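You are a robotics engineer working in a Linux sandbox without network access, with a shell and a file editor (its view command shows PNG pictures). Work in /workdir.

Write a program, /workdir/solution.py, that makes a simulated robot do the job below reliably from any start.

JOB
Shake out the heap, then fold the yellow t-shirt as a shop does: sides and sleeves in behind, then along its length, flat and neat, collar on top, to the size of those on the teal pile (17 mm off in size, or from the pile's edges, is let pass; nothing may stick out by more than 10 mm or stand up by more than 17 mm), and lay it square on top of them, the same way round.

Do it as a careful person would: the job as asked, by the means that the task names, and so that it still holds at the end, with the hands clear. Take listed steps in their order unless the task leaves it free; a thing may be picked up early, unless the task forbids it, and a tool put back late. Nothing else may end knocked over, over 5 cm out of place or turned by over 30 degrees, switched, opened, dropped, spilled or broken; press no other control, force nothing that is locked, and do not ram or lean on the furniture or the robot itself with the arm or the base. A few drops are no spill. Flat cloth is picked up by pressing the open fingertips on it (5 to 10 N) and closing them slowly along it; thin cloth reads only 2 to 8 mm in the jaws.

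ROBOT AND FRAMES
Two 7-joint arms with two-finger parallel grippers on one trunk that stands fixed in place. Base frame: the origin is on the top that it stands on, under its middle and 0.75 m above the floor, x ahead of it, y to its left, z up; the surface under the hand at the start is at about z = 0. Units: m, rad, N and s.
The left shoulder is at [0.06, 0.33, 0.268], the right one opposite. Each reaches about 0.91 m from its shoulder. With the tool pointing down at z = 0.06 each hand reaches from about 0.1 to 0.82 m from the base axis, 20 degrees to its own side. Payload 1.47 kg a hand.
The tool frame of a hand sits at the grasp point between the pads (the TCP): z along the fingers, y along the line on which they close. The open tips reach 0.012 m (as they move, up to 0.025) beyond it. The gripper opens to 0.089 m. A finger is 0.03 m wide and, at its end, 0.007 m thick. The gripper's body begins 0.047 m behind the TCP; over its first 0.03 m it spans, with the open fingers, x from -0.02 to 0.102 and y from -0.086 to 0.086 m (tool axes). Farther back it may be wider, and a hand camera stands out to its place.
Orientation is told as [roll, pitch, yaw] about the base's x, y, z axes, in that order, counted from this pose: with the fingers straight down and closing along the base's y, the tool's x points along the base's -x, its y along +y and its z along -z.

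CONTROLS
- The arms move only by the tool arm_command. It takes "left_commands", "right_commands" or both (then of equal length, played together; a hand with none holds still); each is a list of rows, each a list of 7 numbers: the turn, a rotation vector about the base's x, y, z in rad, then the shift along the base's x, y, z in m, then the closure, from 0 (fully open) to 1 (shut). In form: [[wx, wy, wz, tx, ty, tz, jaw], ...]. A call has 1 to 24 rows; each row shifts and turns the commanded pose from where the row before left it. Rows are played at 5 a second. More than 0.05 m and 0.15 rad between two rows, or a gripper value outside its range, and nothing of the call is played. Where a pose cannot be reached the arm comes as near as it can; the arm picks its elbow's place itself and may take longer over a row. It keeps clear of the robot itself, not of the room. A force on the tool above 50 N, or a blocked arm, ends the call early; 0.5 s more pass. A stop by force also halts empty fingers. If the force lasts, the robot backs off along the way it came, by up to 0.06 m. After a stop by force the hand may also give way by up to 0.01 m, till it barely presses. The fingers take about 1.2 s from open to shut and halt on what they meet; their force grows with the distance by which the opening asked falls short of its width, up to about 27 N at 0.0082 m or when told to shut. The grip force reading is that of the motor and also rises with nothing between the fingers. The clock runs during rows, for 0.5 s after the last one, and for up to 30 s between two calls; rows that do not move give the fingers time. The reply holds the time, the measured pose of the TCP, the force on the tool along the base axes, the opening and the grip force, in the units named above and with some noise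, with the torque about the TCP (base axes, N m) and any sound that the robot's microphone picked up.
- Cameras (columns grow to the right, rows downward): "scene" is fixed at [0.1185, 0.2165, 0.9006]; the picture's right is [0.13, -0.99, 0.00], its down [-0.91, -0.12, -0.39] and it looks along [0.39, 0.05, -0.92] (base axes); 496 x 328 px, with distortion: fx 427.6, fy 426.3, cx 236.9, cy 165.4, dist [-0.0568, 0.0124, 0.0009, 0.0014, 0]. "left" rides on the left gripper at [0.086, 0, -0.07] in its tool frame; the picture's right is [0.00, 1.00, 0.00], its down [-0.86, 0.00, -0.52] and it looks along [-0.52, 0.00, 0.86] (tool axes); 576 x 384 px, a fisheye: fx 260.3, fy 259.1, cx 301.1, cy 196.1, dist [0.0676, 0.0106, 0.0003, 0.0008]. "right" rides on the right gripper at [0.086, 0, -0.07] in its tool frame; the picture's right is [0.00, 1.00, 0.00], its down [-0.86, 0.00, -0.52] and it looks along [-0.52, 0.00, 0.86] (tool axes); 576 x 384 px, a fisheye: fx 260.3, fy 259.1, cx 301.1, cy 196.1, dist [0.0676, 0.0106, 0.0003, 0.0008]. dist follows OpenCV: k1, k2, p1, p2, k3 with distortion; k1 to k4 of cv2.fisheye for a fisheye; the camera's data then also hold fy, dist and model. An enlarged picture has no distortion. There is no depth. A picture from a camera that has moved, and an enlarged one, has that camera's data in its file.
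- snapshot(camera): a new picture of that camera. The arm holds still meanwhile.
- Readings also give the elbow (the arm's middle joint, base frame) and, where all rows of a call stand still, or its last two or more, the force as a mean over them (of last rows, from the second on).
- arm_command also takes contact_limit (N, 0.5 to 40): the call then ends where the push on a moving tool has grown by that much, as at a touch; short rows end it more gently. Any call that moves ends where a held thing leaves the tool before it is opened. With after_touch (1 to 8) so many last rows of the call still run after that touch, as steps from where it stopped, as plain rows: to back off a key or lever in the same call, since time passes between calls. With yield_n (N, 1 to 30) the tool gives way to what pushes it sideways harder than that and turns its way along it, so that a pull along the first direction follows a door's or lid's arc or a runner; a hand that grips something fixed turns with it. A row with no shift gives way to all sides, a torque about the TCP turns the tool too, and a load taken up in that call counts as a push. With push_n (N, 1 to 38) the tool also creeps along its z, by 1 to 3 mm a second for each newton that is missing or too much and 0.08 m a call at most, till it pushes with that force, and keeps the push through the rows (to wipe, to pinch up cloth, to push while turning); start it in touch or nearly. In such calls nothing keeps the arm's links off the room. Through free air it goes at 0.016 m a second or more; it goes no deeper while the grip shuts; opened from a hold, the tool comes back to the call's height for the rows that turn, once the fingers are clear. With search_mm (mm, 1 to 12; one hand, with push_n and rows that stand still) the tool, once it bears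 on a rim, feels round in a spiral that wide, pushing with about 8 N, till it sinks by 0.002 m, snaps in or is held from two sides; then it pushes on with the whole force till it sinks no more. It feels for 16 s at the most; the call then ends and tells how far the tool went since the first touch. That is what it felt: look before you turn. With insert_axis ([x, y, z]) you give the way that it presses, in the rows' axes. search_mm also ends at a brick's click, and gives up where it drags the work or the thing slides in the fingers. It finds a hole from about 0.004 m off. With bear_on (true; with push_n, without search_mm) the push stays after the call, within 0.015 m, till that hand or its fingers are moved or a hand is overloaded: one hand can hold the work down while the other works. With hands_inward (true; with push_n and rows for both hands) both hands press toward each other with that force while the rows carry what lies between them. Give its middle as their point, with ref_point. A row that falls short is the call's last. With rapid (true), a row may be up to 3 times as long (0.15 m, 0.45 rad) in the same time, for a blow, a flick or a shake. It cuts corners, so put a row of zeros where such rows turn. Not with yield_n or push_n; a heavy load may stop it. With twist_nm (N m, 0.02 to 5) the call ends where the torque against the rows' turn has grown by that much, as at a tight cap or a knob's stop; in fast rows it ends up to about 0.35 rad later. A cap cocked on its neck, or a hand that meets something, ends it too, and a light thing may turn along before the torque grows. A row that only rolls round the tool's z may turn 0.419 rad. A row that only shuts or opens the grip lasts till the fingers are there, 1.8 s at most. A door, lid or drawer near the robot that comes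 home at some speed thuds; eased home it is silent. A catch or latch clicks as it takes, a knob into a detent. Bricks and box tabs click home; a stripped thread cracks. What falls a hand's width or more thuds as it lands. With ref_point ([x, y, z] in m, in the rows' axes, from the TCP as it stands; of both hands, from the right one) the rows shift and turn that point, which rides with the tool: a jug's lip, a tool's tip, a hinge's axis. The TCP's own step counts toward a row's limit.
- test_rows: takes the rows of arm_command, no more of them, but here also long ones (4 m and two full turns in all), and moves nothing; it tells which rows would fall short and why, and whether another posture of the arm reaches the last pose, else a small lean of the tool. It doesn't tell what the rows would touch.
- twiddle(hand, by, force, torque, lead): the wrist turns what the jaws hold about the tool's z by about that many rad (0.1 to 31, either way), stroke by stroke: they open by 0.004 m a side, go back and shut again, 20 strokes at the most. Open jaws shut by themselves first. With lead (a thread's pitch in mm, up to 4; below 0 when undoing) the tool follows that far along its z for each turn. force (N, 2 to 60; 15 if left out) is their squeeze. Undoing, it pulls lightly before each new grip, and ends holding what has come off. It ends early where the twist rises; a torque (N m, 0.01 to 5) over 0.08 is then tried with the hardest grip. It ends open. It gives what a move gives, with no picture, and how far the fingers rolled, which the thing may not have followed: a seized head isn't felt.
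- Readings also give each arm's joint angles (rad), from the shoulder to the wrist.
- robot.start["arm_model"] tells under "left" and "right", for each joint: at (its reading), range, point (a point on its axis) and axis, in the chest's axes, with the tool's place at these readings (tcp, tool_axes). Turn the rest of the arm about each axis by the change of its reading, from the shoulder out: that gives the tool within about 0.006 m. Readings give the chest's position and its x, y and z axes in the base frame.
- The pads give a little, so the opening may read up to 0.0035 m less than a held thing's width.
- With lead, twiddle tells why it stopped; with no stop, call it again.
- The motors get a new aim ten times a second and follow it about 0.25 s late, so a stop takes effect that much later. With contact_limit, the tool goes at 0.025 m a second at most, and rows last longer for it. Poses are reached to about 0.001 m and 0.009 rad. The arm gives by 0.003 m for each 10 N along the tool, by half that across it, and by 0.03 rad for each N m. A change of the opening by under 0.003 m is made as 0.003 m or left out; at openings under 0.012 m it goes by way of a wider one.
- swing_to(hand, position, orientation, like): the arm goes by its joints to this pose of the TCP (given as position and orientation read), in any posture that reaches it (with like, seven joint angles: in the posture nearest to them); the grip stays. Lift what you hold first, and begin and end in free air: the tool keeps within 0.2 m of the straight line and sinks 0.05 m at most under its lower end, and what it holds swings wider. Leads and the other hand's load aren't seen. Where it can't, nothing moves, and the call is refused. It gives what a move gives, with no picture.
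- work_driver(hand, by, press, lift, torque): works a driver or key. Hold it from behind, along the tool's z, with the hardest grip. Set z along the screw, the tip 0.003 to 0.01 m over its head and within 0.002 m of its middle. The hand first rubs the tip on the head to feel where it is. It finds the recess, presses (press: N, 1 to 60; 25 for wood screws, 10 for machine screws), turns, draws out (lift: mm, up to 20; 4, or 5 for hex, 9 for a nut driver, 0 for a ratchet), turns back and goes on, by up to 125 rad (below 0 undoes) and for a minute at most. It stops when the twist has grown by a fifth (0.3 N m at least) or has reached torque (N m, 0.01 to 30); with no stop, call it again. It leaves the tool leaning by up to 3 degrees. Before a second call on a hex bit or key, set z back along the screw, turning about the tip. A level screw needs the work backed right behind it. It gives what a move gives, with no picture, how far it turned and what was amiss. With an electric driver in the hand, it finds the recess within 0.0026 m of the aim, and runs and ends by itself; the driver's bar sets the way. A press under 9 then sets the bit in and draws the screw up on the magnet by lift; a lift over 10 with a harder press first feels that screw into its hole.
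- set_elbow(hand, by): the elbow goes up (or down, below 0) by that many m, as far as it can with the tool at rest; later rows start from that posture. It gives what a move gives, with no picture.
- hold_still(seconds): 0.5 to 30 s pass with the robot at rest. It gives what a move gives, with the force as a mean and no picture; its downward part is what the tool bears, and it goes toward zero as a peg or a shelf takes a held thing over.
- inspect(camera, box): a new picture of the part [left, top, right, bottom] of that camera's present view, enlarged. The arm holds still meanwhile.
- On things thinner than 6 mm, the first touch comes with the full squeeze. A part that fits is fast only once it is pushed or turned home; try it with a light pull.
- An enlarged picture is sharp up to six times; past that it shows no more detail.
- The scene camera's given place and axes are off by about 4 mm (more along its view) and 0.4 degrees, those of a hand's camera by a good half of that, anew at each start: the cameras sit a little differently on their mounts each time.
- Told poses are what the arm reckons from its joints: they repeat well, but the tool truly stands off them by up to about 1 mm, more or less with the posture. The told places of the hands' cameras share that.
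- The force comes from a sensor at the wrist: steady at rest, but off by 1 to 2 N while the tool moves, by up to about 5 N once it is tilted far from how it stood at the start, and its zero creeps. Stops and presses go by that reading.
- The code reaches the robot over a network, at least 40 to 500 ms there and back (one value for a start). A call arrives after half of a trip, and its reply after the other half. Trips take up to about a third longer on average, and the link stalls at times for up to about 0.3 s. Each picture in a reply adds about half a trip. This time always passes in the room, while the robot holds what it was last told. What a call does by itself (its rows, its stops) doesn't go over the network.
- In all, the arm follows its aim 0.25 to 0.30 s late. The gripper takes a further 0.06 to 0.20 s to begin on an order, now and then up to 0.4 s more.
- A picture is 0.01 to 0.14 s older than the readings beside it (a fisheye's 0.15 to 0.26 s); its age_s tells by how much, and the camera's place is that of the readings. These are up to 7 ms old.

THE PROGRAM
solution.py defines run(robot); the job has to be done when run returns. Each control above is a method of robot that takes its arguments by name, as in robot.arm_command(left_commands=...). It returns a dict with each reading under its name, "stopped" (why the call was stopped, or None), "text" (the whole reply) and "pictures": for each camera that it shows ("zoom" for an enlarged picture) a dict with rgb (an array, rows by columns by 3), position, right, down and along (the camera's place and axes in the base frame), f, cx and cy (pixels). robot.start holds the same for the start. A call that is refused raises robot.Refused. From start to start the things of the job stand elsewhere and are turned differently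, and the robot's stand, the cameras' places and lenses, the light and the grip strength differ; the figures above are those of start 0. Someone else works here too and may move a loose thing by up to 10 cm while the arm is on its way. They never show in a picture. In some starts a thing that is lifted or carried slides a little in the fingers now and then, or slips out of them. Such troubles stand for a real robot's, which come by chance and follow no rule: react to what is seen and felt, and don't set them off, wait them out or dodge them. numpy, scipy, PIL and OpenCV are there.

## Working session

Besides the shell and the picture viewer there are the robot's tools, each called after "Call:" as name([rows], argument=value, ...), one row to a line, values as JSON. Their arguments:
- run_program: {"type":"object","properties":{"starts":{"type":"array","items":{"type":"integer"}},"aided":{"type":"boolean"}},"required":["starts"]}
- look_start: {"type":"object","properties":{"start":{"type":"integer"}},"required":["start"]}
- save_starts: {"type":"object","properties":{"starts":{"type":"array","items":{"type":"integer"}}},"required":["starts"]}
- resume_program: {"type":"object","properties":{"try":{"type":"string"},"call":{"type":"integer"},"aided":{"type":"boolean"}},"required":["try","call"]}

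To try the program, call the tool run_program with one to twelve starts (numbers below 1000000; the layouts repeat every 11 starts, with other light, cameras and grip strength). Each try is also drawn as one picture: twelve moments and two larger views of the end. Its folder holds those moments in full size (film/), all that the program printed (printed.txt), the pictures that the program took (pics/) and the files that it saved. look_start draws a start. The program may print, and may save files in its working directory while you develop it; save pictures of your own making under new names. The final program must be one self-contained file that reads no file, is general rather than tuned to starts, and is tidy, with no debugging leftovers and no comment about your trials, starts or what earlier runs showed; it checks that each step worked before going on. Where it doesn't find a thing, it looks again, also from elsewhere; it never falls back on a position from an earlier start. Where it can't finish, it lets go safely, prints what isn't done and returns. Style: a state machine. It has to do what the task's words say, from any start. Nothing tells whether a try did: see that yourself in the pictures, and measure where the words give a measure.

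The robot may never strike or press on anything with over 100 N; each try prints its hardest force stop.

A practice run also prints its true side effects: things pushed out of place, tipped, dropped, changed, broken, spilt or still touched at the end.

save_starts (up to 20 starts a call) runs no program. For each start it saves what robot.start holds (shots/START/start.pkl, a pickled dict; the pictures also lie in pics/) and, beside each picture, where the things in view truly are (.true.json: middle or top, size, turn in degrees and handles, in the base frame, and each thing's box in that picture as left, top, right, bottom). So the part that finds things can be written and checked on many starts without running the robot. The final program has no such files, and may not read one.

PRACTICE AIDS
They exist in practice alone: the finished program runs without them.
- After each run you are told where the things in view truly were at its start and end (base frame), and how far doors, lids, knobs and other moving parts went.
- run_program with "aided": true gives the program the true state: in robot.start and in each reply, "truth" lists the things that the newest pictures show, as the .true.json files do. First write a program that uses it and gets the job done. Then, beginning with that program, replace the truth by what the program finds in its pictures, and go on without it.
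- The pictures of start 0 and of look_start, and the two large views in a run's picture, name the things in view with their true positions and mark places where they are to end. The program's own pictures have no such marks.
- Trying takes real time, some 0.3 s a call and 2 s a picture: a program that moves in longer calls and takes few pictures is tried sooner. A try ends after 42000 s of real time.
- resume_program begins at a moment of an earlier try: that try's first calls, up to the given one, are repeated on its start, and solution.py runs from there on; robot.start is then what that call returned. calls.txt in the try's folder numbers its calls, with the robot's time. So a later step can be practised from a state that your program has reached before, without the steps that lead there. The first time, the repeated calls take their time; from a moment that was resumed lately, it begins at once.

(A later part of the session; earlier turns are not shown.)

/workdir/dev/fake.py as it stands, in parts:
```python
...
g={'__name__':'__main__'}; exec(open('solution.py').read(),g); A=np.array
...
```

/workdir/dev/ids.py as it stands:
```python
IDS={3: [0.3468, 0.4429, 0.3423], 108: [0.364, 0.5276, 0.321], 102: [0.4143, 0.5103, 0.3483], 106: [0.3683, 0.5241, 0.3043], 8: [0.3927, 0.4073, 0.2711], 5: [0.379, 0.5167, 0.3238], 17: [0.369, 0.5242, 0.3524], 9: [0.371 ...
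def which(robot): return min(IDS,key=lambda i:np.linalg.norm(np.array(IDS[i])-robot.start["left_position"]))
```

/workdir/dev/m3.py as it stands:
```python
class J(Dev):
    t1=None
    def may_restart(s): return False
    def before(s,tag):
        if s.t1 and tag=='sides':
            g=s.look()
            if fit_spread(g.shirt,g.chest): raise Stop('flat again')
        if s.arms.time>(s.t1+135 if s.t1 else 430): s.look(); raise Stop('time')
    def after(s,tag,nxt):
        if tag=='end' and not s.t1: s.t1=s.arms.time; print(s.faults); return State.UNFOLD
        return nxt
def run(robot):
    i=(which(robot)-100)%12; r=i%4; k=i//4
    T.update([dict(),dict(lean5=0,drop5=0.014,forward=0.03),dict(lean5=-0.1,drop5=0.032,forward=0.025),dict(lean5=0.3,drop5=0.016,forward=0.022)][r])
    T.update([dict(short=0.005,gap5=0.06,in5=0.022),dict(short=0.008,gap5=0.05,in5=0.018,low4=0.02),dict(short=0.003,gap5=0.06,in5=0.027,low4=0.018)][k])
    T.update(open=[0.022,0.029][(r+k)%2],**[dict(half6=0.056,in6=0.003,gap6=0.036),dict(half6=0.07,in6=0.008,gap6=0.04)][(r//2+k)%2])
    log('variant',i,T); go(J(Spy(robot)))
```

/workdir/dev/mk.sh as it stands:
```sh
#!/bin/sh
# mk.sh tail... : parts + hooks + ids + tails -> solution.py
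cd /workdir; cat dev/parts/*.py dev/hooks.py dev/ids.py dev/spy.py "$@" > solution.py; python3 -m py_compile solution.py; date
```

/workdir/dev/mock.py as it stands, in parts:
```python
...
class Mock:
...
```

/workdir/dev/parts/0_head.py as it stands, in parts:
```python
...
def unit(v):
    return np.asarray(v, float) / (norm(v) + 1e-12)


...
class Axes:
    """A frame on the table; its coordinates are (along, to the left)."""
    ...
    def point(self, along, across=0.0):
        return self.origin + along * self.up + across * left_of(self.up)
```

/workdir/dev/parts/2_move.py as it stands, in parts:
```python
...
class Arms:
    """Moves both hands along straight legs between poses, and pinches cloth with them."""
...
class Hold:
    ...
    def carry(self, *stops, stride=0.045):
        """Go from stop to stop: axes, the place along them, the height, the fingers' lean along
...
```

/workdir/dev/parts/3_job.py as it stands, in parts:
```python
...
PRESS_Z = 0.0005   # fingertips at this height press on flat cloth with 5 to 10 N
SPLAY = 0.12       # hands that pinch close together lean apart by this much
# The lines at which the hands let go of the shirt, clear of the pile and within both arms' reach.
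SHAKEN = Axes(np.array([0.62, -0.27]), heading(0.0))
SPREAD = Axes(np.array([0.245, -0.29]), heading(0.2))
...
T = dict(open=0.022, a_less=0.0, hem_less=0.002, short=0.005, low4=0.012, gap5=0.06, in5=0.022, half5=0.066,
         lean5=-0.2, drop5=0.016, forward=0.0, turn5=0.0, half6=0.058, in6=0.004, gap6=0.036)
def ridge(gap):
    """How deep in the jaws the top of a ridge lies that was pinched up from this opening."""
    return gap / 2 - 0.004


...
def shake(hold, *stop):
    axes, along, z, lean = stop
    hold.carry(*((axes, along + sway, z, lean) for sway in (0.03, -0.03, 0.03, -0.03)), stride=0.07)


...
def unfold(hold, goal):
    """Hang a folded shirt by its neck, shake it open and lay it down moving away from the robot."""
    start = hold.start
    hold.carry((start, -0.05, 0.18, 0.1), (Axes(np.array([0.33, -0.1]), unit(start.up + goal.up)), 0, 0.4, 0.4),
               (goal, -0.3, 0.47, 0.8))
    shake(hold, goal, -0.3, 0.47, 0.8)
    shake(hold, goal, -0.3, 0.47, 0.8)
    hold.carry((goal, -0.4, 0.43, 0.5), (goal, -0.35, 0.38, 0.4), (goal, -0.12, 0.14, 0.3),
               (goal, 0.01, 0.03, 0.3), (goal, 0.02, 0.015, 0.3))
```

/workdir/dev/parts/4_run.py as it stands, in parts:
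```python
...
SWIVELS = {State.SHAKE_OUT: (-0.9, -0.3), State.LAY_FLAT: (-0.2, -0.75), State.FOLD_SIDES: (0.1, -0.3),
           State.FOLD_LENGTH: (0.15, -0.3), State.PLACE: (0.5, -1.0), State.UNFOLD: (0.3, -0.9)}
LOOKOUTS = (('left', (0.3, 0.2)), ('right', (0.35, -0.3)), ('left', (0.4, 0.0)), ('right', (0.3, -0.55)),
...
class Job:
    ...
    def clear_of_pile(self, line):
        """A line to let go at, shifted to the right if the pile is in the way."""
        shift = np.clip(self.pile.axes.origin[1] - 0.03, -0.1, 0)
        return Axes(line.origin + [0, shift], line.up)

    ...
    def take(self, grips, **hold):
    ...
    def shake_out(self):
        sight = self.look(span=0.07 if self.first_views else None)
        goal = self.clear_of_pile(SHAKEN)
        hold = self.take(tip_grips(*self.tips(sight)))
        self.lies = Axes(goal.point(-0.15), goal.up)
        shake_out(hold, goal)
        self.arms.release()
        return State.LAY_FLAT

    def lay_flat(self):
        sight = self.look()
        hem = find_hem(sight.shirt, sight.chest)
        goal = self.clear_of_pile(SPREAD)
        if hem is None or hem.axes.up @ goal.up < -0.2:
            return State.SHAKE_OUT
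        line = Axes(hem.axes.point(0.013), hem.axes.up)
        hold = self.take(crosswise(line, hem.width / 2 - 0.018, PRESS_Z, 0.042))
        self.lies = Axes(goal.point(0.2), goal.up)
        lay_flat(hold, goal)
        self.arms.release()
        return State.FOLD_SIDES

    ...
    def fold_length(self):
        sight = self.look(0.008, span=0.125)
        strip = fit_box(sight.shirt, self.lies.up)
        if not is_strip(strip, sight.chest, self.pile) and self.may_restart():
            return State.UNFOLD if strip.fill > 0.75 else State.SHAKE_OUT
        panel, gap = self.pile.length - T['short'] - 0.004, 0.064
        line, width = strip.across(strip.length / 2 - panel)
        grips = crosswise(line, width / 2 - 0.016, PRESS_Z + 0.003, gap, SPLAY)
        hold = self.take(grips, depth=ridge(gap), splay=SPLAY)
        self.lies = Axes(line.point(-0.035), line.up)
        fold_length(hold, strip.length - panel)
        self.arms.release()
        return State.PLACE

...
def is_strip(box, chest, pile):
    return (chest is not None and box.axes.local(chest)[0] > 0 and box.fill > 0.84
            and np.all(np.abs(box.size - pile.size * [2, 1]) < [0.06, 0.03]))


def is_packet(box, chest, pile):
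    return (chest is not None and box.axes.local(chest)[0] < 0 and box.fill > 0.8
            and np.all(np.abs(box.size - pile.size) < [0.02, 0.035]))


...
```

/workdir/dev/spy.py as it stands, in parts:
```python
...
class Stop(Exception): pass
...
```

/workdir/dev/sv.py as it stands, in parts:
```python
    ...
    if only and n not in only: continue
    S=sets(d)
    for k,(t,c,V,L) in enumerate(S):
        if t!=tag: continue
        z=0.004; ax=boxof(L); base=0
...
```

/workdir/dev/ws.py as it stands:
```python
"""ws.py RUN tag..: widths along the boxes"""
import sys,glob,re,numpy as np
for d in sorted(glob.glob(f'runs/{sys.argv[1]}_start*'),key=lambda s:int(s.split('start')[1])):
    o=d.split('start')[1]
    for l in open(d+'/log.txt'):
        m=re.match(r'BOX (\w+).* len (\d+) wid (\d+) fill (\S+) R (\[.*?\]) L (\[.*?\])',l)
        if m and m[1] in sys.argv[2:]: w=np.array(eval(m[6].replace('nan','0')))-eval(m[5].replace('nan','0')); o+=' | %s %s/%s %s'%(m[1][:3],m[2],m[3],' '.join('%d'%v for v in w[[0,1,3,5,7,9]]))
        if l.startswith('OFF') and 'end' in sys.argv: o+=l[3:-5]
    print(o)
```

```bash
cd /workdir; sed -i 's/box.fill > 0.84/box.fill > 0.8/; s/\[0\] < 0 and box.fill > 0.8$/[0] < 0 and box.fill > 0.78/; s/span=0.125/span=0.135/' dev/parts/4_run.py; dev/mk.sh dev/m3.py; cat dev/swv.py; cat > dev/mv.py <<'E'
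"""mv.py N: verbose mock run"""
exec(open('dev/fake.py').read())
n=int(sys.argv[1]); rng=np.random.default_rng(int(os.environ.get('SEED',n))); m=Mock(n,False); S=g['Spy'].__init__
def init(s,r): S(s,r); m.spy=s
g['Spy'].__init__=init; ac=m.arm_command
def cmd(**k):
    c=len(m.warn); r=ac(**k)
    for _,w in m.warn[c:]:
        w={a:round(v,3) for a,v in w.items() if v<(0.1 if ' j' in a else -0.005 if 'unreach' in a else 0)}
        if w: print(m.spy.tag,m.calls,w,*[np.round(r[h+k_],2) for h in('left','right') for k_ in('_position','_joint angles')])
    return r
m.arm_command=cmd; g['run'](m)
E
python3 dev/mv.py 104 | cut -c1-330; python3 dev/mv.py 105 | cut -c1-330
```

```text
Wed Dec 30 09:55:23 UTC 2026
"""record the tool paths between parkings, replay them with the pinv model for several swivels, print margins"""
import sys,io,contextlib; sys.path.insert(0,'dev')
exec(open('dev/fake.py').read()); S0=g['Spy'].__init__
B=np.arange(-1.2,1.21,0.3); H=('left','right')
def fkv(K,q):
    n=len(q); R=np.tile(np.eye(3),(n,1,1)); t=np.zeros((n,3)); P=[];A=[]
    for i in range(7):
        P.append(R@K.pt[i]+t); A.append(R@K.ax[i]); Q=Rot.from_rotvec((q[:,i]-K.q0[i])[:,None]*K.ax[i]).as_matrix()
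        t=t+np.einsum('nij,nj->ni',R,K.pt[i]-Q@K.pt[i]); R=R@Q
    return R@K.tcp+t,R@K.R,np.stack(P,1),np.stack(A,1)
def play(K,q,W):
    out=[]; p0,R0=W[0]; jump=np.zeros(len(q)); marg=np.full(len(q),9.)
    for p1,R1 in W[1:]:
        rv=Rot.from_matrix(R1@R0.T).as_rotvec(); qo=q.copy(); d=max(np.linalg.norm(p1-p0)/0.05,np.linalg.norm(rv)/0.15)
        if d>1e-6:
          for j in list(np.linspace(0,1,int(2+2*d))[1:])+[1]:
            pp,RR,P,A=fkv(K,q); e=np.c_[p0+(p1-p0)*j-pp,0.3*Rot.from_matrix(Rot.from_rotvec(rv*j).as_matrix()@R0@RR.transpose(0,2,1)).as_rotvec()]
            Jt=np.concatenate([np.cross(A,pp[:,None]-P),0.3*A],2); q=q+(Jt@np.linalg.solve(Jt.transpose(0,2,1)@Jt+4e-4*np.eye(6),e[...,None]))[...,0]
        if d>1e-6 or not out: pp,RR,P,A=fkv(K,q); T=pp-0.247*RR[:,:,2]; t=np.linspace(0,1,5)[:,None,None]; S=np.concatenate([P[:,1]+(P[:,3]-P[:,1])*t[2:],P[:,3]+(P[:,4]-P[:,3])*t[1:],[T,T+0.08*RR[:,:,2],T+0.16*RR[:,:,2]]]).transpose(1,0,2)
        m=np.minimum(q-K.lim[:,0],K.lim[:,1]-q); m[:,3]+=0.3; marg=np.minimum(marg,m.min(1)); jump=np.maximum(jump,np.abs(q-qo).max(1)/max(d,1)); out.append(S); p0,R0=p1,R1
    return np.array(out),marg,jump,q
res={}
for n in map(int,sys.argv[1:]):
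    segs=[]
    class M(Mock):
        def check(s,note): pass
        def solve(s,h): return s.q[h],0
        def reply(s,pics=None):
            s.jump=0; r=Mock.reply(s,pics)
            for h in H: r.update({h+'_position':list(s.cmd[h][0]),h+'_orientation':Rot.from_matrix(s.cmd[h][1]@R0.T).as_euler('xyz').tolist()})
            return r
        def row_done(s):
            if segs:
                for h in H: segs[-1][h].append(tuple(s.cmd[h]))
    rng=np.random.default_rng(n); m=M(n,False); m.jump=0
    def init(s,r): S0(s,r); m.spy=s
    g['Spy'].__init__=init
    def unwind(a,h,sw):
        if h=='left': segs.append({'tag':m.spy.tag})
        at=a.at[h]; sg=1 if h=='left' else -1; az=g['azimuth'](h,at[:2]); segs[-1][h]=[tuple(m.cmd[h])]
        segs[-1]['q'+h]=np.array([g['joints_for'](m.start,h,*m.cmd[h],[-sg*az-b,-0.3,b,2.3,0,1.1,sg*(at[3]-az+np.pi)]) for b in B])
    g['Arms'].unwind=unwind
    with contextlib.redirect_stdout(io.StringIO()): g['run'](m)
    for s in segs:
        if s['tag'] not in os.environ.get('ONLY',s['tag']): continue
        o={h:play(m.K[h],s['q'+h].copy(),s[h]) for h in H}; sc={}
        for h in H:
            S,marg,jump,q=o[h]; pole=np.hypot(S[...,0]+0.02,S[...,1]).min((0,2))-0.07; low=S[:,:,:7,2].min((0,2))-0.12
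            sc[h]=np.array([marg,jump,np.minimum(pole,low),np.abs(q-np.c_[q[:,0]*0,q[:,1],q[:,2]*0,q[:,3:]])[:,[0,2]].max(1)])
        D=np.linalg.norm(o['left'][0][::2,:,None,:,None]-o['right'][0][::2,None,:,None,:],axis=-1).min((0,3,4))-0.095
        res.setdefault(s['tag'],[]).append((sc,D))
np.set_printoptions(linewidth=200,precision=2,suppress=True)
for tag,L in res.items():
    D=np.min([d for _,d in L],0); sc={h:np.array([s[h] for s,_ in L]) for h in H}; v={}
    for h in H: a=sc[h]; v[h]=(a[:,0].min(0),a[:,1].max(0),a[:,2].min(0),a[:,3].max(0))
    ok={h:np.minimum.reduce([v[h][0]/0.6,(0.9-v[h][1])/0.4,v[h][2]/0.04,np.full(len(B),1.)]) for h in H}
    S=np.minimum(np.minimum(ok['left'][:,None],ok['right']),D/0.02)-0.03*(v['left'][3][:,None]+v['right'][3]); i,j=np.unravel_index(S.argmax(),S.shape)
    print(tag,'best %.1f %.1f'%(B[i],B[j]),'arms %.3f'%D[i,j],*['%s lim %.2f jump %.2f room %.3f wind %.1f'%(h[0],*[x[k] for x in v[h]]) for h,k in zip(H,(i,j))],'| L',np.round(np.clip(S[:,j],-1,1),1),'R',np.round(np.clip(S[i],-1,1),1))
    if tag in os.environ.get('TAGS',''):
        for h in H: print('  ',h,'lim',v[h][0],'jump',v[h][1],'room',v[h][2],'wind',v[h][3])
        print(np.round(D*1e3).astype(int))
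length 72 {'left unreachable': np.float64(-0.009)} [0.47 0.2  0.2 ] [ 1.59 -0.29 -1.22  2.23 -0.32  1.03 -1.54] [ 0.46 -0.42  0.2 ] [ 1.01 -0.41 -1.14  2.3  -0.43  1.07 -0.93]
[]
unfold 140 {'left fore pole': np.float64(-0.002)} [ 0.28 -0.2   0.48] [-0.4  -0.6   1.36  1.63  0.01  1.   -0.45] [ 0.28 -0.34  0.48] [ 0.76 -1.54 -0.23  2.48 -0.5   1.37  2.1 ]
unfold 141 {'left fore pole': np.float64(-0.002)} [ 0.28 -0.2   0.48] [-0.39 -0.6   1.36  1.63  0.01  1.   -0.45] [ 0.28 -0.34  0.48] [ 0.76 -1.54 -0.23  2.48 -0.5   1.37  2.1 ]
unfold 142 {'left fore pole': np.float64(-0.002)} [ 0.64 -0.2   0.02] [-1.93 -1.22  2.46  1.18  0.81  0.42 -1.15] [ 0.64 -0.34  0.02] [ 2.03 -0.98 -2.19  2.06 -1.49  0.26  2.44]
stop flat again
[]
unfold 140 {'left fore pole': np.float64(-0.01)} [ 0.28 -0.2   0.48] [-0.43 -0.68  1.33  1.63  0.13  1.   -0.52] [ 0.28 -0.34  0.48] [ 0.84 -1.56 -0.23  2.47 -0.55  1.41  2.02]
unfold 141 {'left fore pole': np.float64(-0.01)} [ 0.28 -0.2   0.48] [-0.43 -0.68  1.33  1.63  0.13  1.   -0.52] [ 0.28 -0.34  0.48] [ 0.84 -1.56 -0.23  2.47 -0.55  1.41  2.02]
unfold 142 {'left fore pole': np.float64(-0.011)} [ 0.64 -0.2   0.02] [-1.91 -1.24  2.42  1.17  0.87  0.44 -1.17] [ 0.64 -0.34  0.02] [ 1.9  -1.16 -2.02  2.05 -1.64  0.46  2.3 ]
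stop flat again
```

```bash
cd /workdir; python3 - <<'E'
p='dev/parts/3_job.py'; s=open(p).read()
a=s.index("    hold.carry((start, -0.05, 0.18, 0.1)")
s=s[:a]+'''    halfway = Axes(np.array([0.35, -0.12]), unit(start.up + goal.up))
    hold.carry((start, -0.05, 0.18, 0.1), (halfway, 0, 0.4, 0.4), (goal, 0.11, 0.47, 0.8))
    shake(hold, goal, 0.11, 0.47, 0.8)
    shake(hold, goal, 0.11, 0.47, 0.8)
    hold.carry((goal, 0.03, 0.43, 0.5), (goal, 0.06, 0.38, 0.4), (goal, 0.27, 0.15, 0.3),
               (goal, 0.39, 0.03, 0.3), (goal, 0.4, 0.015, 0.3))


'''
open(p,'w').write(s)
p='dev/parts/4_run.py'; s=open(p).read()
s=s.replace('''        goal = self.clear_of_pile(SHAKEN)
        hold = self.take(grips, depth=ridge(T['gap6']), splay=0.25)
        self.lies = Axes(goal.point(-0.2), goal.up)''','''        goal = self.clear_of_pile(SPREAD)
        hold = self.take(grips, depth=ridge(T['gap6']), splay=0.25)
        self.lies = Axes(goal.point(0.2), goal.up)''')
open(p,'w').write(s)
E
dev/mk.sh dev/m3.py; ONLY="shake length place unfold" timeout 560 python3 dev/swv.py 100 101 102 103 104 105 106 107 108 109 110 111 2>&1 | cut -c1-260 | tail
```

```text
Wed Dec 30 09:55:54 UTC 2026
shake best -0.9 0.9 arms 0.002 l lim 0.35 jump 0.40 room 0.006 wind 1.8 r lim 0.17 jump 0.22 room 0.005 wind 0.5 | L [-0.2  0.  -1.  -1.  -0.7 -0.6 -0.5 -0.3 -0.2] R [-0.3  0.   0.   0.   0.   0.   0.   0.  -0.4]
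length best 0.3 0.9 arms 0.010 l lim 0.97 jump 0.37 room 0.107 wind 0.2 r lim 0.55 jump 0.32 room 0.125 wind 2.5 | L [ 0.   0.4  0.4  0.4  0.4  0.4  0.4 -0.5 -1. ] R [-0.5 -0.2 -0.2 -0.1 -0.   0.  -0.2  0.4 -1. ]
place best 0.9 -0.3 arms 0.011 l lim 0.45 jump 0.46 room 0.016 wind 0.8 r lim 0.68 jump 0.50 room 0.016 wind 0.9 | L [ 0.1  0.3  0.3  0.3  0.3  0.3  0.3  0.3 -0.5] R [-0.1 -0.2 -0.4  0.3 -0.  -0.2 -0.8 -0.7 -1. ]
unfold best -0.9 0.0 arms 0.061 l lim 0.51 jump 0.22 room 0.056 wind 0.4 r lim 0.65 jump 0.47 room 0.104 wind 0.8 | L [ 0.7  0.8  0.8  0.8  0.8 -0.5 -1.  -1.  -1. ] R [-0.5  0.3  0.6  0.6  0.8  0.7  0.4  0.7  0.6]
```

```bash
cd /workdir; ONLY="length place" TAGS="length place" timeout 560 python3 dev/swv.py 100 101 102 103 104 105 106 107 108 109 110 111 2>&1 | cut -c1-200 | grep -v best
```

```text
   left lim [0.89 0.95 0.99 1.   0.99 0.97 0.94 0.74 0.61] jump [0.37 0.37 0.36 0.37 0.37 0.37 0.37 0.37 0.36] room [ 0.01  0.03  0.05  0.08  0.09  0.11  0.12 -0.01 -0.04] wind [1.76 1.46 1.09 0.75 0.
   right lim [0.75 0.78 0.79 0.8  0.8  0.81 0.81 0.55 0.86] jump [0.47 0.25 0.22 0.2  0.21 0.22 0.25 0.32 0.19] room [0.14 0.16 0.16 0.16 0.15 0.15 0.15 0.13 0.1 ] wind [0.89 0.65 0.4  0.15 0.47 0.86 
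[[ -9  -4  -3  -1   0   1  -2  10 -44]
 [ -9  -4  -3  -1   0   1  -2  10 -44]
 [ -9  -4  -3  -1   0   1  -2  10 -44]
 [ -9  -4  -3  -1   0   1  -2  10 -44]
 [ -9  -4  -3  -1   0   1  -2  10 -44]
 [ -9  -4  -3  -1   0   1  -2  10 -44]
 [ -9  -4  -3  -1   0   1  -2  10 -44]
 [ -9  -4  -3  -1   0   1  -2  10 -44]
 [ -9  -4  -3  -1   0   1  -2  10 -44]]
   left lim [0.13 0.38 0.47 0.49 0.5  0.49 0.49 0.45 0.4 ] jump [0.37 0.27 0.27 0.41 0.27 0.3  0.34 0.46 0.27] room [ 0.04  0.04  0.04  0.04  0.04  0.04  0.04  0.02 -0.02] wind [2.17 2.06 1.94 1.78 1.
   right lim [-0.02 -0.1  -0.23  0.68  0.74  0.53  0.22 -0.36  0.11] jump [0.43 0.57 0.81 0.5  0.56 0.19 0.33 0.49 0.38] room [ 0.05  0.04  0.03  0.02  0.   -0.01 -0.02  0.05 -0.03] wind [0.91 0.48 0.
[[ 53  14  12  11  10   9 -15  53 -38]
 [ 53  14  12  11  10   9 -15  53 -38]
 [ 53  14  12  11  10   9 -15  53 -38]
 [ 53  14  12  11  10   9 -15  53 -38]
 [ 53  14  12  11  10   9 -15  53 -38]
 [ 53  14  12  11  10   9 -15  53 -38]
 [ 53  14  13  11  10   9 -15  53 -38]
 [ 53  14  12  11  10   9 -15  53 -38]
 [ 53  14  12  11  10   9 -15  53 -38]]
```

```bash
cd /workdir; sed -i 's/^SPLAY = 0.12 /SPLAY = 0.16 /' dev/parts/3_job.py; sed -i 's/State.FOLD_LENGTH: (0.15, -0.3), State.PLACE: (0.5, -1.0), State.UNFOLD: (0.3, -0.9)/State.FOLD_LENGTH: (0.15, 0.0), State.PLACE: (0.3, -0.3), State.UNFOLD: (-0.4, 0.0)/' dev/parts/4_run.py; dev/mk.sh dev/m3.py; python3 dev/mockrun.py 100 101 102 103 104 105 106 107 108 109 110 111 2>&1 | grep -v "^\[\]\|flat again" | cut -c1-250 | tail -40; cp solution.py dev/keep_m3.py
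```

```text
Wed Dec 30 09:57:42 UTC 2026
100 268 sw 0.064
101 266 sw 0.064 place arms cam/axis -0.004;
102 270 sw 0.066
103 266 sw 0.073 shake arms fore/wrist -0.002; shake arms fore/axis -0.002;
104 268 sw 0.065
105 269 sw 0.065
106 268 sw 0.067
107 266 sw 0.064
108 265 sw 0.067
109 262 sw 0.070
110 269 sw 0.065
111 265 sw 0.065 place arms cam/axis -0.001;
```

```bash
cd /workdir; for n in 5 9 11; do grep "^\[" runs/015_start$n/log.txt | tail -2 | cut -c1-260; done; grep "^grip" runs/015_start{5,9,11}/log.txt; python3 dev/mv.py 101 | cut -c1-250 | head -5
```

```text
[2802s t=190.7 #115] zlay arm_command 1 l [0.49, 0.058, 0.032] f[27.2, 25.4, 12.2] g0.0029 r [0.606, -0.044, 0.03] f[-23.5, -27.7, 12.6] g0.0052 q [0.11, 0.4, 0.4, 2.3, -0.44, 0.24, 0.32] [1.11, 0.84, -0.71, 1.68, 0.56, 0.74, 0.79]
[2854s t=191.8 #116] zlay arm_command 1 l [0.492, 0.061, 0.032] f[-0.4, 0.6, 0.7] g0.0029 r [0.607, -0.039, 0.03] f[0.5, 0.5, 6.1] g0.0049 q [0.06, 0.4, 0.43, 2.32, -0.42, 0.2, 0.3] [1.09, 0.84, -0.69, 1.66, 0.55, 0.76, 0.78]
[2619s t=188.8 #122] zlay arm_command 1 l [0.49, 0.069, 0.033] f[25.5, 24.3, 13.4] g0.0000 r [0.613, -0.034, 0.03] f[-23.5, -26.2, 13.5] g0.0035 q [0.2, 0.36, 0.29, 2.35, -0.33, 0.18, 0.24] [1.14, 0.86, -0.71, 1.67, 0.46, 0.68, 0.87]
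[2666s t=189.8 #123] zlay arm_command 1 l [0.49, 0.069, 0.031] f[-0.9, -0.9, -0.8] g0.0000 r [0.614, -0.032, 0.031] f[1.1, 0.4, 4.2] g0.0032 q [0.15, 0.37, 0.34, 2.36, -0.3, 0.15, 0.22] [1.13, 0.86, -0.7, 1.66, 0.45, 0.69, 0.88]
[2715s t=191.0 #114] zlay arm_command 1 l [0.486, 0.066, 0.031] f[26.3, 24.0, 11.8] g0.0047 r [0.609, -0.041, 0.03] f[-20.0, -26.8, 15.6] g0.0047 q [0.1, 0.39, 0.41, 2.31, -0.39, 0.26, 0.27] [1.14, 0.84, -0.71, 1.7, 0.48, 0.67, 0.87]
[2776s t=192.2 #115] zlay arm_command 1 l [0.488, 0.068, 0.032] f[-0.8, 0.2, 0.4] g0.0044 r [0.609, -0.036, 0.031] f[0.9, 0.2, 4.0] g0.0044 q [0.07, 0.39, 0.43, 2.33, -0.37, 0.24, 0.26] [1.12, 0.84, -0.7, 1.68, 0.47, 0.7, 0.87]
runs/015_start5/log.txt:grip [-88, 102] [205, 206] 79
runs/015_start9/log.txt:grip [-94, 104] [208, 207] 83
runs/015_start11/log.txt:grip [-94, 105] [198, 207] 84
length 72 {'left unreachable': np.float64(-0.009)} [0.47 0.2  0.2 ] [ 1.56 -0.27 -1.19  2.24 -0.29  1.03 -1.56] [ 0.46 -0.42  0.2 ] [ 0.98 -0.39 -1.12  2.3  -0.4   1.06 -0.95]
place 119 {'arms cam/axis': np.float64(-0.004)} [0.25 0.16 0.08] [ 0.88 -0.43 -0.25  2.92  0.03  0.7  -0.6 ] [0.29 0.03 0.08] [-0.94 -0.26  1.9   2.44  0.83  0.63  1.53]
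[]
stop flat again
```

```bash
cd /workdir; cat > dev/smoke.py <<'E'

def _stop(*a): raise Stop('smoke')
Arms.pinch=_stop
E
dev/mk.sh dev/m3.py dev/smoke.py
```

```text
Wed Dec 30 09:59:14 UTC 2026
```

Call:
run_program(starts=[109], aided=true)

```text
start 109: the program ran to its end; ended at 69 s after 42 calls; force stops 0; side effects: none; picture: runs/017_start109/film.png
truly, at the start (base frame, m): yellow t-shirt middle [0.51, 0.271, 0.032], its own corners (two of the hem, then the upper outer ends) [[0.51, 0.35, 0.001], [0.514, 0.277, 0.001], [0.409, 0.226, 0.001], [0.59, 0.322, 0.001]], the middle of its top edge [0.483, 0.188, 0.005], 21% lying open; folded teal t-shirt middle [0.258, 0.041, 0.031], turned -121.0 degrees; letter v tile middle [0.575, 0.192, 0.626], turned -90.0 degrees; letter e tile middle [0.575, 0.388, 0.626], turned -90.0 degrees; cookie stamp block middle [0.625, 0.02, 0.632], turned -90.0 degrees; folded teal t-shirt middle [0.258, 0.042, 0.01], turned -121.0 degrees; letter e tile middle [0.575, 0.241, 0.626], turned -90.0 degrees; letter a tile middle [0.575, 0.339, 0.626], turned -90.0 degrees; letter k tile middle [0.625, 0.388, 0.626], turned 90.0 degrees; letter m tile middle [0.575, 0.29, 0.626], turned -90.0 degrees; letter o tile middle [0.625, 0.339, 0.626], turned -90.0 degrees; letter tray middle [0.625, 0.29, 0.614], turned -90.0 degrees
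truly, at the end (base frame, m): yellow t-shirt middle [0.51, 0.271, 0.032], its own corners (two of the hem, then the upper outer ends) [[0.51, 0.35, 0.001], [0.514, 0.277, 0.001], [0.409, 0.226, 0.001], [0.59, 0.322, 0.001]], the middle of its top edge [0.483, 0.188, 0.005], 21% lying open; folded teal t-shirt middle [0.258, 0.041, 0.031], turned -121.0 degrees; folded teal t-shirt middle [0.258, 0.042, 0.01], turned -121.0 degrees
stop smoke
```

```bash
cd /workdir; grep -v "^\[\|^PIC" runs/017_start109/log.txt | cut -c1-150 | tail -12; dev/mk.sh dev/m3.py; cmp solution.py dev/keep_m3.py
```

```text
variant 9 {'open': 0.029, 'a_less': 0.0, 'hem_less': 0.002, 'short': 0.003, 'low4': 0.018, 'gap5': 0.06, 'in5': 0.027, 'half5': 0.066, 'lean5': 0, 'dr
STATE pile0 0
LEVEL 0.0005
LEVEL 0.0001
BOX pile 0.0411 [255, 41] -0.521 len 227 wid 188 fill 0.91 R [-77, -86, -87, -87, -89, -89, -91, -90, -90, -91, -54] L [67, 86, 86, 87, 89, 90, 90, 90
STATE shake 40
LEVEL -0.0014
  TRUTH shake [[0.51, 0.35, 0.001], [0.514, 0.277, 0.001], [0.409, 0.226, 0.001], [0.59, 0.322, 0.001]] neck [0.483, 0.188, 0.005] top 0.111 open 0.21
SEEN [506, 269] area 0.029 None
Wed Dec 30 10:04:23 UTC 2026
```

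Call:
run_program(starts=[100,101,102,103,104,105,106,107,108,109,110,111], aided=true)

```text
start 100: the program ran to its end; ended at 413 s after 262 calls; force stops 0; side effects: none; picture: runs/018_start100/film.png
truly, at the start (base frame, m): yellow t-shirt middle [0.497, 0.276, 0.032], its own corners (two of the hem, then the upper outer ends) [[0.491, 0.355, 0.001], [0.501, 0.283, 0.001], [0.4, 0.224, 0.001], [0.573, 0.333, 0.001]], the middle of its top edge [0.477, 0.192, 0.005], 21% lying open; letter e tile middle [0.575, 0.241, 0.626], turned -90.0 degrees; letter m tile middle [0.575, 0.29, 0.626], turned -90.0 degrees; folded teal t-shirt middle [0.2, 0.133, 0.031], turned -78.0 degrees; letter tray middle [0.625, 0.29, 0.614], turned -90.0 degrees; folded teal t-shirt middle [0.206, 0.139, 0.01], turned -78.0 degrees
truly, at the end (base frame, m): yellow t-shirt middle [0.548, -0.248, 0.008], its own corners (two of the hem, then the upper outer ends) [[0.422, -0.36, 0.002], [0.613, -0.497, 0.002], [0.457, -0.334, 0.001], [0.537, -0.068, 0.013]], the middle of its top edge [0.5, -0.099, 0.002], 48% lying open; folded teal t-shirt middle [0.2, 0.134, 0.031], turned -78.0 degrees; folded teal t-shirt middle [0.206, 0.139, 0.01], turned -78.0 degrees; letter e tile middle [0.575, 0.241, 0.626], turned -90.0 degrees
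[]
SHAKE_OUT: a pinch has missed the cloth
stop time

start 101: the program ran to its end; ended at 411 s after 242 calls; force stops 0; side effects: none; picture: runs/018_start101/film.png
truly, at the start (base frame, m): yellow t-shirt middle [0.495, 0.302, 0.032], its own corners (two of the hem, then the upper outer ends) [[0.503, 0.38, 0.001], [0.499, 0.308, 0.001], [0.389, 0.269, 0.001], [0.58, 0.343, 0.001]], the middle of its top edge [0.459, 0.223, 0.005], 21% lying open; folded teal t-shirt middle [0.206, 0.067, 0.031], turned -76.0 degrees; folded teal t-shirt middle [0.212, 0.07, 0.01], turned -76.0 degrees; letter tray middle [0.625, 0.29, 0.614], turned -90.0 degrees
truly, at the end (base frame, m): yellow t-shirt middle [0.55, -0.246, 0.013], its own corners (two of the hem, then the upper outer ends) [[0.524, -0.358, 0.005], [0.629, -0.447, 0.005], [0.618, -0.081, 0.019], [0.557, -0.212, 0.031]], the middle of its top edge [0.515, -0.098, 0.002], 42% lying open; folded teal t-shirt middle [0.207, 0.067, 0.031], turned -76.0 degrees; folded teal t-shirt middle [0.212, 0.07, 0.01], turned -76.0 degrees
["it is off the pile's edges by 19 mm"]
stop time

start 102: the program ran to its end; ended at 431 s after 263 calls; force stops 0; side effects: none; picture: runs/018_start102/film.png
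truly, at the start (base frame, m): yellow t-shirt middle [0.467, 0.27, 0.032], its own corners (two of the hem, then the upper outer ends) [[0.433, 0.342, 0.001], [0.468, 0.277, 0.001], [0.393, 0.187, 0.001], [0.518, 0.349, 0.001]], the middle of its top edge [0.477, 0.183, 0.005], 20% lying open; folded teal t-shirt middle [0.21, 0.049, 0.031], turned -60.0 degrees; folded teal t-shirt middle [0.214, 0.046, 0.01], turned -60.0 degrees
truly, at the end (base frame, m): yellow t-shirt middle [0.535, -0.215, 0.014], its own corners (two of the hem, then the upper outer ends) [[0.644, -0.167, 0.003], [0.381, -0.152, 0.011], [0.564, -0.382, 0.008], [0.568, -0.234, 0.011]], the middle of its top edge [0.673, -0.188, 0.002], 39% lying open; folded teal t-shirt middle [0.21, 0.049, 0.031], turned -60.0 degrees; folded teal t-shirt middle [0.214, 0.046, 0.01], turned -60.0 degrees
['its size is off by 26 mm', "it is off the pile's edges by 21 mm"]
SHAKE_OUT: stopped in row 1 (left hand): the arm was blocked (arm near the other arm); the commanded pose is now the measured one
SHAKE_OUT: an arm cannot reach its way
SHAKE_OUT: an arm cannot reach its way
stop time

start 103: the program ran to its end; ended at 398 s after 278 calls; force stops 0; side effects: none; picture: runs/018_start103/film.png
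truly, at the start (base frame, m): yellow t-shirt middle [0.501, 0.291, 0.032], its own corners (two of the hem, then the upper outer ends) [[0.516, 0.369, 0.001], [0.506, 0.296, 0.001], [0.394, 0.267, 0.001], [0.589, 0.325, 0.001]], the middle of its top edge [0.459, 0.215, 0.005], 21% lying open; letter e tile middle [0.575, 0.388, 0.626], turned -90.0 degrees; folded teal t-shirt middle [0.235, 0.075, 0.031], turned -57.0 degrees; folded teal t-shirt middle [0.238, 0.073, 0.01], turned -57.0 degrees; letter a tile middle [0.575, 0.339, 0.626], turned -90.0 degrees; letter m tile middle [0.575, 0.29, 0.626], turned -90.0 degrees; letter tray middle [0.625, 0.29, 0.614], turned -90.0 degrees
truly, at the end (base frame, m): yellow t-shirt middle [0.259, 0.105, 0.049], its own corners (two of the hem, then the upper outer ends) [[0.304, 0.161, 0.003], [0.34, 0.107, 0.016], [0.266, 0.144, 0.053], [0.307, 0.081, 0.064]], the middle of its top edge [0.35, 0.156, 0.002], 25% lying open; folded teal t-shirt middle [0.206, 0.054, 0.031], turned -54.0 degrees; folded teal t-shirt middle [0.211, 0.054, 0.01], turned -55.0 degrees; green tea towel middle [0.338, -0.809, 0.021], its own corners [[0.424, -0.912, 0.007], [0.305, -0.827, 0.001], [0.236, -0.726, 0.035], [0.451, -0.847, 0.018]], 19% lying open; letter m tile middle [0.575, 0.29, 0.626], turned -90.0 degrees
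["it is off the pile's edges by 28 mm"]
UNFOLD: a pinch has missed the cloth
UNFOLD: stopped in row 8 (left hand): the held thing left the tool; the commanded pose is now the measured one
UNFOLD: a pinch has missed the cloth
UNFOLD: a pinch has missed the cloth
UNFOLD: the shirt has been moved
UNFOLD: a pinch has missed the cloth
stop time

start 104: the program ran to its end; ended at 487 s after 258 calls; force stops 0; side effects: none; picture: runs/018_start104/film.png
truly, at the start (base frame, m): yellow t-shirt middle [0.502, 0.26, 0.032], its own corners (two of the hem, then the upper outer ends) [[0.527, 0.335, 0.001], [0.507, 0.265, 0.001], [0.392, 0.251, 0.001], [0.593, 0.282, 0.001]], the middle of its top edge [0.449, 0.191, 0.005], 20% lying open; folded teal t-shirt middle [0.228, 0.081, 0.031], turned -90.0 degrees; folded teal t-shirt middle [0.233, 0.08, 0.01], turned -90.0 degrees
truly, at the end (base frame, m): yellow t-shirt middle [0.558, -0.236, 0.015], its own corners (two of the hem, then the upper outer ends) [[0.658, -0.188, 0.006], [0.676, -0.232, 0.009], [0.546, -0.19, 0.017], [0.546, -0.29, 0.025]], the middle of its top edge [0.654, -0.2, 0.025], 24% lying open; folded teal t-shirt middle [0.228, 0.081, 0.031], turned -90.0 degrees; folded teal t-shirt middle [0.233, 0.08, 0.01], turned -90.0 degrees
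[]
SHAKE_OUT: stopped in row 8 (left hand): the arm was blocked (arm near the other arm); the commanded pose is now the measured one
SHAKE_OUT: an arm cannot reach its way
SHAKE_OUT: an arm cannot reach its way
stop time

start 105: the program ran to its end; ended at 391 s after 256 calls; force stops 0; side effects: none; picture: runs/018_start105/film.png
truly, at the start (base frame, m): yellow t-shirt middle [0.441, 0.341, 0.032], its own corners (two of the hem, then the upper outer ends) [[0.449, 0.42, 0.001], [0.445, 0.347, 0.001], [0.335, 0.308, 0.001], [0.525, 0.383, 0.001]], the middle of its top edge [0.405, 0.262, 0.005], 21% lying open; cookie stamp block middle [0.575, 0.07, 0.632], turned -90.0 degrees; folded teal t-shirt middle [0.199, 0.102, 0.031], turned -101.0 degrees; folded teal t-shirt middle [0.203, 0.093, 0.01], turned -101.0 degrees
truly, at the end (base frame, m): yellow t-shirt middle [0.479, -0.281, 0.006], its own corners (two of the hem, then the upper outer ends) [[0.577, -0.443, 0.006], [0.409, -0.54, 0.002], [0.319, -0.28, 0.001], [0.628, -0.086, 0.015]], the middle of its top edge [0.411, -0.103, 0.002], 83% lying open; folded teal t-shirt middle [0.197, 0.1, 0.031], turned -100.0 degrees; folded teal t-shirt middle [0.202, 0.093, 0.01], turned -101.0 degrees
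["it is off the pile's edges by 18 mm"]
LAY_FLAT: an arm cannot reach its way
stop time

start 106: the program ran to its end; ended at 458 s after 323 calls; force stops 0; side effects: none; picture: runs/018_start106/film.png
truly, at the start (base frame, m): yellow t-shirt middle [0.52, 0.322, 0.032], its own corners (two of the hem, then the upper outer ends) [[0.505, 0.4, 0.001], [0.522, 0.329, 0.001], [0.428, 0.261, 0.001], [0.589, 0.387, 0.001]], the middle of its top edge [0.508, 0.236, 0.005], 20% lying open; folded teal t-shirt middle [0.214, 0.094, 0.031], turned -76.0 degrees; letter v tile middle [0.575, 0.192, 0.626], turned -90.0 degrees; folded teal t-shirt middle [0.219, 0.098, 0.01], turned -76.0 degrees; letter tray middle [0.625, 0.29, 0.614], turned -90.0 degrees
truly, at the end (base frame, m): yellow t-shirt middle [0.196, 0.046, 0.045], its own corners (two of the hem, then the upper outer ends) [[0.268, -0.055, 0.004], [0.238, -0.086, 0.019], [0.173, -0.048, 0.021], [0.186, 0.07, 0.055]], the middle of its top edge [0.307, 0.12, 0.043], 34% lying open; folded teal t-shirt middle [0.192, 0.103, 0.031], turned -74.0 degrees; letter v tile middle [0.575, 0.192, 0.626], turned -90.0 degrees
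['its size is off by 101 mm', "it is off the pile's edges by 102 mm", 'a part sticks out by 32 mm', 'a part stands up by 49 mm', 'its front does not lie on top the right way round']
UNFOLD: a pinch has missed the cloth
UNFOLD: an arm cannot reach its way
UNFOLD: a pinch has missed the cloth
UNFOLD: an arm cannot reach its way
UNFOLD: a pinch has missed the cloth
stop time

start 107: the program ran to its end; ended at 440 s after 263 calls; force stops 0; side effects: none; picture: runs/018_start107/film.png
truly, at the start (base frame, m): yellow t-shirt middle [0.46, 0.289, 0.032], its own corners (two of the hem, then the upper outer ends) [[0.453, 0.368, 0.001], [0.464, 0.296, 0.001], [0.363, 0.237, 0.001], [0.536, 0.346, 0.001]], the middle of its top edge [0.44, 0.205, 0.005], 21% lying open; folded teal t-shirt middle [0.2, 0.062, 0.031], turned -76.0 degrees; folded teal t-shirt middle [0.206, 0.066, 0.01], turned -76.0 degrees
truly, at the end (base frame, m): yellow t-shirt middle [0.207, 0.078, 0.052], its own corners (two of the hem, then the upper outer ends) [[0.281, 0.122, 0.002], [0.283, 0.033, 0.038], [0.214, 0.097, 0.05], [0.27, 0.036, 0.053]], the middle of its top edge [0.304, 0.091, 0.002], 24% lying open; folded teal t-shirt middle [0.154, 0.054, 0.031], turned -75.0 degrees; folded teal t-shirt middle [0.161, 0.058, 0.01], turned -75.0 degrees; green tea towel middle [0.338, -0.809, 0.021], its own corners [[0.424, -0.912, 0.007], [0.305, -0.827, 0.001], [0.236, -0.726, 0.035], [0.451, -0.847, 0.018]], 19% lying open
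["it is off the pile's edges by 18 mm"]
UNFOLD: stopped in row 12 (right hand): the held thing left the tool; the commanded pose is now the measured one
UNFOLD: a pinch has missed the cloth
UNFOLD: a pinch has missed the cloth
UNFOLD: a pinch has missed the cloth
UNFOLD: a pinch has missed the cloth
stop time

start 108: the program ran to its end; ended at 440 s after 249 calls; force stops 0; side effects: none; picture: runs/018_start108/film.png
truly, at the start (base frame, m): yellow t-shirt middle [0.498, 0.285, 0.032], its own corners (two of the hem, then the upper outer ends) [[0.499, 0.364, 0.001], [0.502, 0.291, 0.001], [0.396, 0.242, 0.001], [0.578, 0.334, 0.001]], the middle of its top edge [0.47, 0.202, 0.005], 20% lying open; folded teal t-shirt middle [0.229, 0.044, 0.031], turned -79.0 degrees; folded teal t-shirt middle [0.235, 0.049, 0.01], turned -79.0 degrees
truly, at the end (base frame, m): yellow t-shirt middle [0.353, -0.249, 0.009], its own corners (two of the hem, then the upper outer ends) [[0.293, -0.435, 0.003], [0.421, -0.408, 0.002], [0.57, -0.152, 0.004], [0.231, -0.238, 0.001]], the middle of its top edge [0.33, -0.103, 0.025], 67% lying open; folded teal t-shirt middle [0.229, 0.044, 0.031], turned -79.0 degrees; folded teal t-shirt middle [0.235, 0.049, 0.01], turned -79.0 degrees
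[]
UNFOLD: the cloth has slipped out of a hand
UNFOLD: a pinch has missed the cloth
stop time

start 109: the program ran to its end; ended at 450 s after 225 calls; force stops 0; side effects: none; picture: runs/018_start109/film.png
truly, at the start (base frame, m): yellow t-shirt middle [0.51, 0.271, 0.032], its own corners (two of the hem, then the upper outer ends) [[0.51, 0.35, 0.001], [0.514, 0.277, 0.001], [0.409, 0.226, 0.001], [0.59, 0.322, 0.001]], the middle of its top edge [0.483, 0.188, 0.005], 21% lying open; folded teal t-shirt middle [0.258, 0.041, 0.031], turned -121.0 degrees; letter v tile middle [0.575, 0.192, 0.626], turned -90.0 degrees; letter e tile middle [0.575, 0.388, 0.626], turned -90.0 degrees; cookie stamp block middle [0.625, 0.02, 0.632], turned -90.0 degrees; folded teal t-shirt middle [0.258, 0.042, 0.01], turned -121.0 degrees; letter e tile middle [0.575, 0.241, 0.626], turned -90.0 degrees; letter a tile middle [0.575, 0.339, 0.626], turned -90.0 degrees; letter k tile middle [0.625, 0.388, 0.626], turned 90.0 degrees; letter m tile middle [0.575, 0.29, 0.626], turned -90.0 degrees; letter o tile middle [0.625, 0.339, 0.626], turned -90.0 degrees; letter tray middle [0.625, 0.29, 0.614], turned -90.0 degrees
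truly, at the end (base frame, m): yellow t-shirt middle [0.395, -0.227, 0.01], its own corners (two of the hem, then the upper outer ends) [[0.258, -0.408, 0.01], [0.498, -0.42, 0.002], [0.614, -0.159, 0.01], [0.25, -0.184, 0.016]], the middle of its top edge [0.39, -0.131, 0.002], 64% lying open; folded teal t-shirt middle [0.248, 0.044, 0.031], turned -120.0 degrees; folded teal t-shirt middle [0.249, 0.045, 0.01], turned -120.0 degrees; letter v tile middle [0.575, 0.192, 0.626], turned -90.0 degrees; letter e tile middle [0.575, 0.241, 0.626], turned -90.0 degrees
[]
UNFOLD: a pinch has missed the cloth
stop time

start 110: the program ran to its end; ended at 408 s after 261 calls; force stops 0; side effects: none; picture: runs/018_start110/film.png
truly, at the start (base frame, m): yellow t-shirt middle [0.442, 0.291, 0.032], its own corners (two of the hem, then the upper outer ends) [[0.461, 0.368, 0.001], [0.447, 0.297, 0.001], [0.333, 0.273, 0.001], [0.532, 0.321, 0.001]], the middle of its top edge [0.396, 0.218, 0.005], 21% lying open; folded teal t-shirt middle [0.214, 0.06, 0.031], turned -91.0 degrees; folded teal t-shirt middle [0.218, 0.058, 0.01], turned -91.0 degrees
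truly, at the end (base frame, m): yellow t-shirt middle [0.554, -0.31, 0.011], its own corners (two of the hem, then the upper outer ends) [[0.449, -0.453, 0.002], [0.408, -0.254, 0.002], [0.622, -0.102, 0.013], [0.591, -0.403, 0.001]], the middle of its top edge [0.512, -0.28, 0.004], 53% lying open; folded teal t-shirt middle [0.214, 0.06, 0.031], turned -91.0 degrees; folded teal t-shirt middle [0.218, 0.058, 0.01], turned -91.0 degrees
['its size is off by 23 mm', "it is off the pile's edges by 22 mm"]
stop time

start 111: the program ran to its end; ended at 451 s after 235 calls; force stops 0; side effects: none; picture: runs/018_start111/film.png
truly, at the start (base frame, m): yellow t-shirt middle [0.497, 0.276, 0.032], its own corners (two of the hem, then the upper outer ends) [[0.49, 0.355, 0.001], [0.501, 0.283, 0.001], [0.4, 0.224, 0.001], [0.573, 0.334, 0.001]], the middle of its top edge [0.477, 0.192, 0.005], 21% lying open; folded teal t-shirt middle [0.2, 0.134, 0.031], turned -78.0 degrees; folded teal t-shirt middle [0.206, 0.139, 0.01], turned -78.0 degrees
truly, at the end (base frame, m): yellow t-shirt middle [0.432, -0.465, 0.027], its own corners (two of the hem, then the upper outer ends) [[0.504, -0.498, 0.03], [0.493, -0.555, 0.031], [0.457, -0.431, 0.001], [0.358, -0.526, 0.011]], the middle of its top edge [0.375, -0.519, 0.007], 22% lying open; folded teal t-shirt middle [0.2, 0.134, 0.031], turned -78.0 degrees; green tea towel middle [0.339, -0.809, 0.021], its own corners [[0.424, -0.912, 0.007], [0.305, -0.827, 0.001], [0.237, -0.726, 0.035], [0.452, -0.847, 0.018]], 19% lying open
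['its size is off by 24 mm', "it is off the pile's edges by 21 mm"]
SHAKE_OUT: the cloth has slipped out of a hand
SHAKE_OUT: an arm cannot reach its way
stop time
```

```bash
cd /workdir; python3 dev/ws.py 018 strip packet end | cut -c1-200; for n in $(seq 100 111); do echo $n $(grep MEASURES runs/018_start$n/log.txt | head -1) $(grep "\] place" runs/018_start$n/log.txt | grep arm_command | tail -4 | head -3 | sed 's/ q .*//' | grep -o "g0\.[0-9]*" | sed 's/g0.00//' | tr '\n' ' '); done; sed -i "s/if t!=tag: continue/if t!=tag or (t,) in seen: continue\n        seen.add((t,))/; s/    S=sets(d)/    S=sets(d); seen=set()/" dev/sv.py; python3 dev/sv.py 018 end 2>&1 | tail -3
```

```text
100 | str 434/188 166 179 168 168 169 158 | pac 231/199 173 178 177 185 197 181 | end 221/197 185 187 186 188 193 184 [3, 0] 3.1
101 | str 436/162 149 152 158 160 159 154 | pac 227/188 141 165 169 178 185 179 | end 213/176 158 171 170 173 171 163 [12, -1] 0.2
102 | str 438/179 158 160 164 168 169 165 | pac 225/221 171 181 188 204 218 196 | end 222/216 159 189 192 203 211 212 [17, 6] -1.6
103 | str 433/179 155 169 153 157 157 158 | pac 222/196 151 160 165 179 193 193 | end 219/186 149 160 166 175 180 184 [25, 9] -3.4
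104 | str 441/169 148 160 156 161 163 159 | pac 217/183 161 164 171 178 181 171 | end 213/174 167 172 168 168 166 162 [8, 3] -0.4
105 | str 433/184 161 173 166 168 169 163 | pac 219/193 169 175 177 183 190 183 | end 209/187 156 186 183 183 179 170 [9, 7] -6.3
106 | str 436/166 153 153 158 161 160 159 | pac 224/177 161 164 169 172 176 169 | end 233/289 45 141 287 262 206 136 [3, -50] -52.5
107 | str 442/176 160 159 168 170 170 167 | pac 228/202 106 175 179 190 200 189 | end 217/192 169 176 178 181 186 179 [18, 11] -5.5
108 | str 440/186 160 175 161 167 169 162 | pac 227/197 166 170 177 183 190 194 | end 219/189 179 179 180 185 185 185 [13, -1] -0.7
109 | str 445/173 156 157 157 159 162 161 | pac 227/185 163 168 170 176 182 170 | end 221/183 175 177 176 177 177 162 [15, 2] -3.6
110 | str 435/172 169 169 169 166 163 158 | pac 224/195 159 169 173 183 194 186 | end 202/182 171 177 172 176 176 176 [11, -1] 0.3
111 | str 444/167 142 145 155 161 160 156 | pac 224/171 160 165 164 167 167 168 | end 206/169 161 168 162 163 161 159 [17, 0] 7.2
100 MEASURES [9, 7, 0, 6, 6] 63 77 49 73 46 73
101 MEASURES [14, 19, 0, 3, 6] 81 67 67 53 67 53
102 MEASURES [26, 21, 0, 7, 11] 72 88 60 48 60 48
103 MEASURES [7, 28, -5, 7, 7] 84 59 67 53 73 48
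104 MEASURES [10, 12, 0, 5, 6] 84 68 76 56 76 56
105 MEASURES [16, 18, 0, 5, 9] 80 52 68 40 68 40
106 MEASURES [101, 102, -3, 32, 49] 43 23 36 23 36 23
107 MEASURES [10, 18, 0, 7, 14] 76 65 65 52 65 52
108 MEASURES [8, 16, 0, 3, 6] 84 92 68 80 72 80
109 MEASURES [5, 14, 0, 3, 9] 81 81 73 65 75 65
110 MEASURES [23, 22, 0, 4, 10] 84 96 67 87 67 87
111 MEASURES [24, 21, -3, 3, 5] 83 86 68 72 72 68
```

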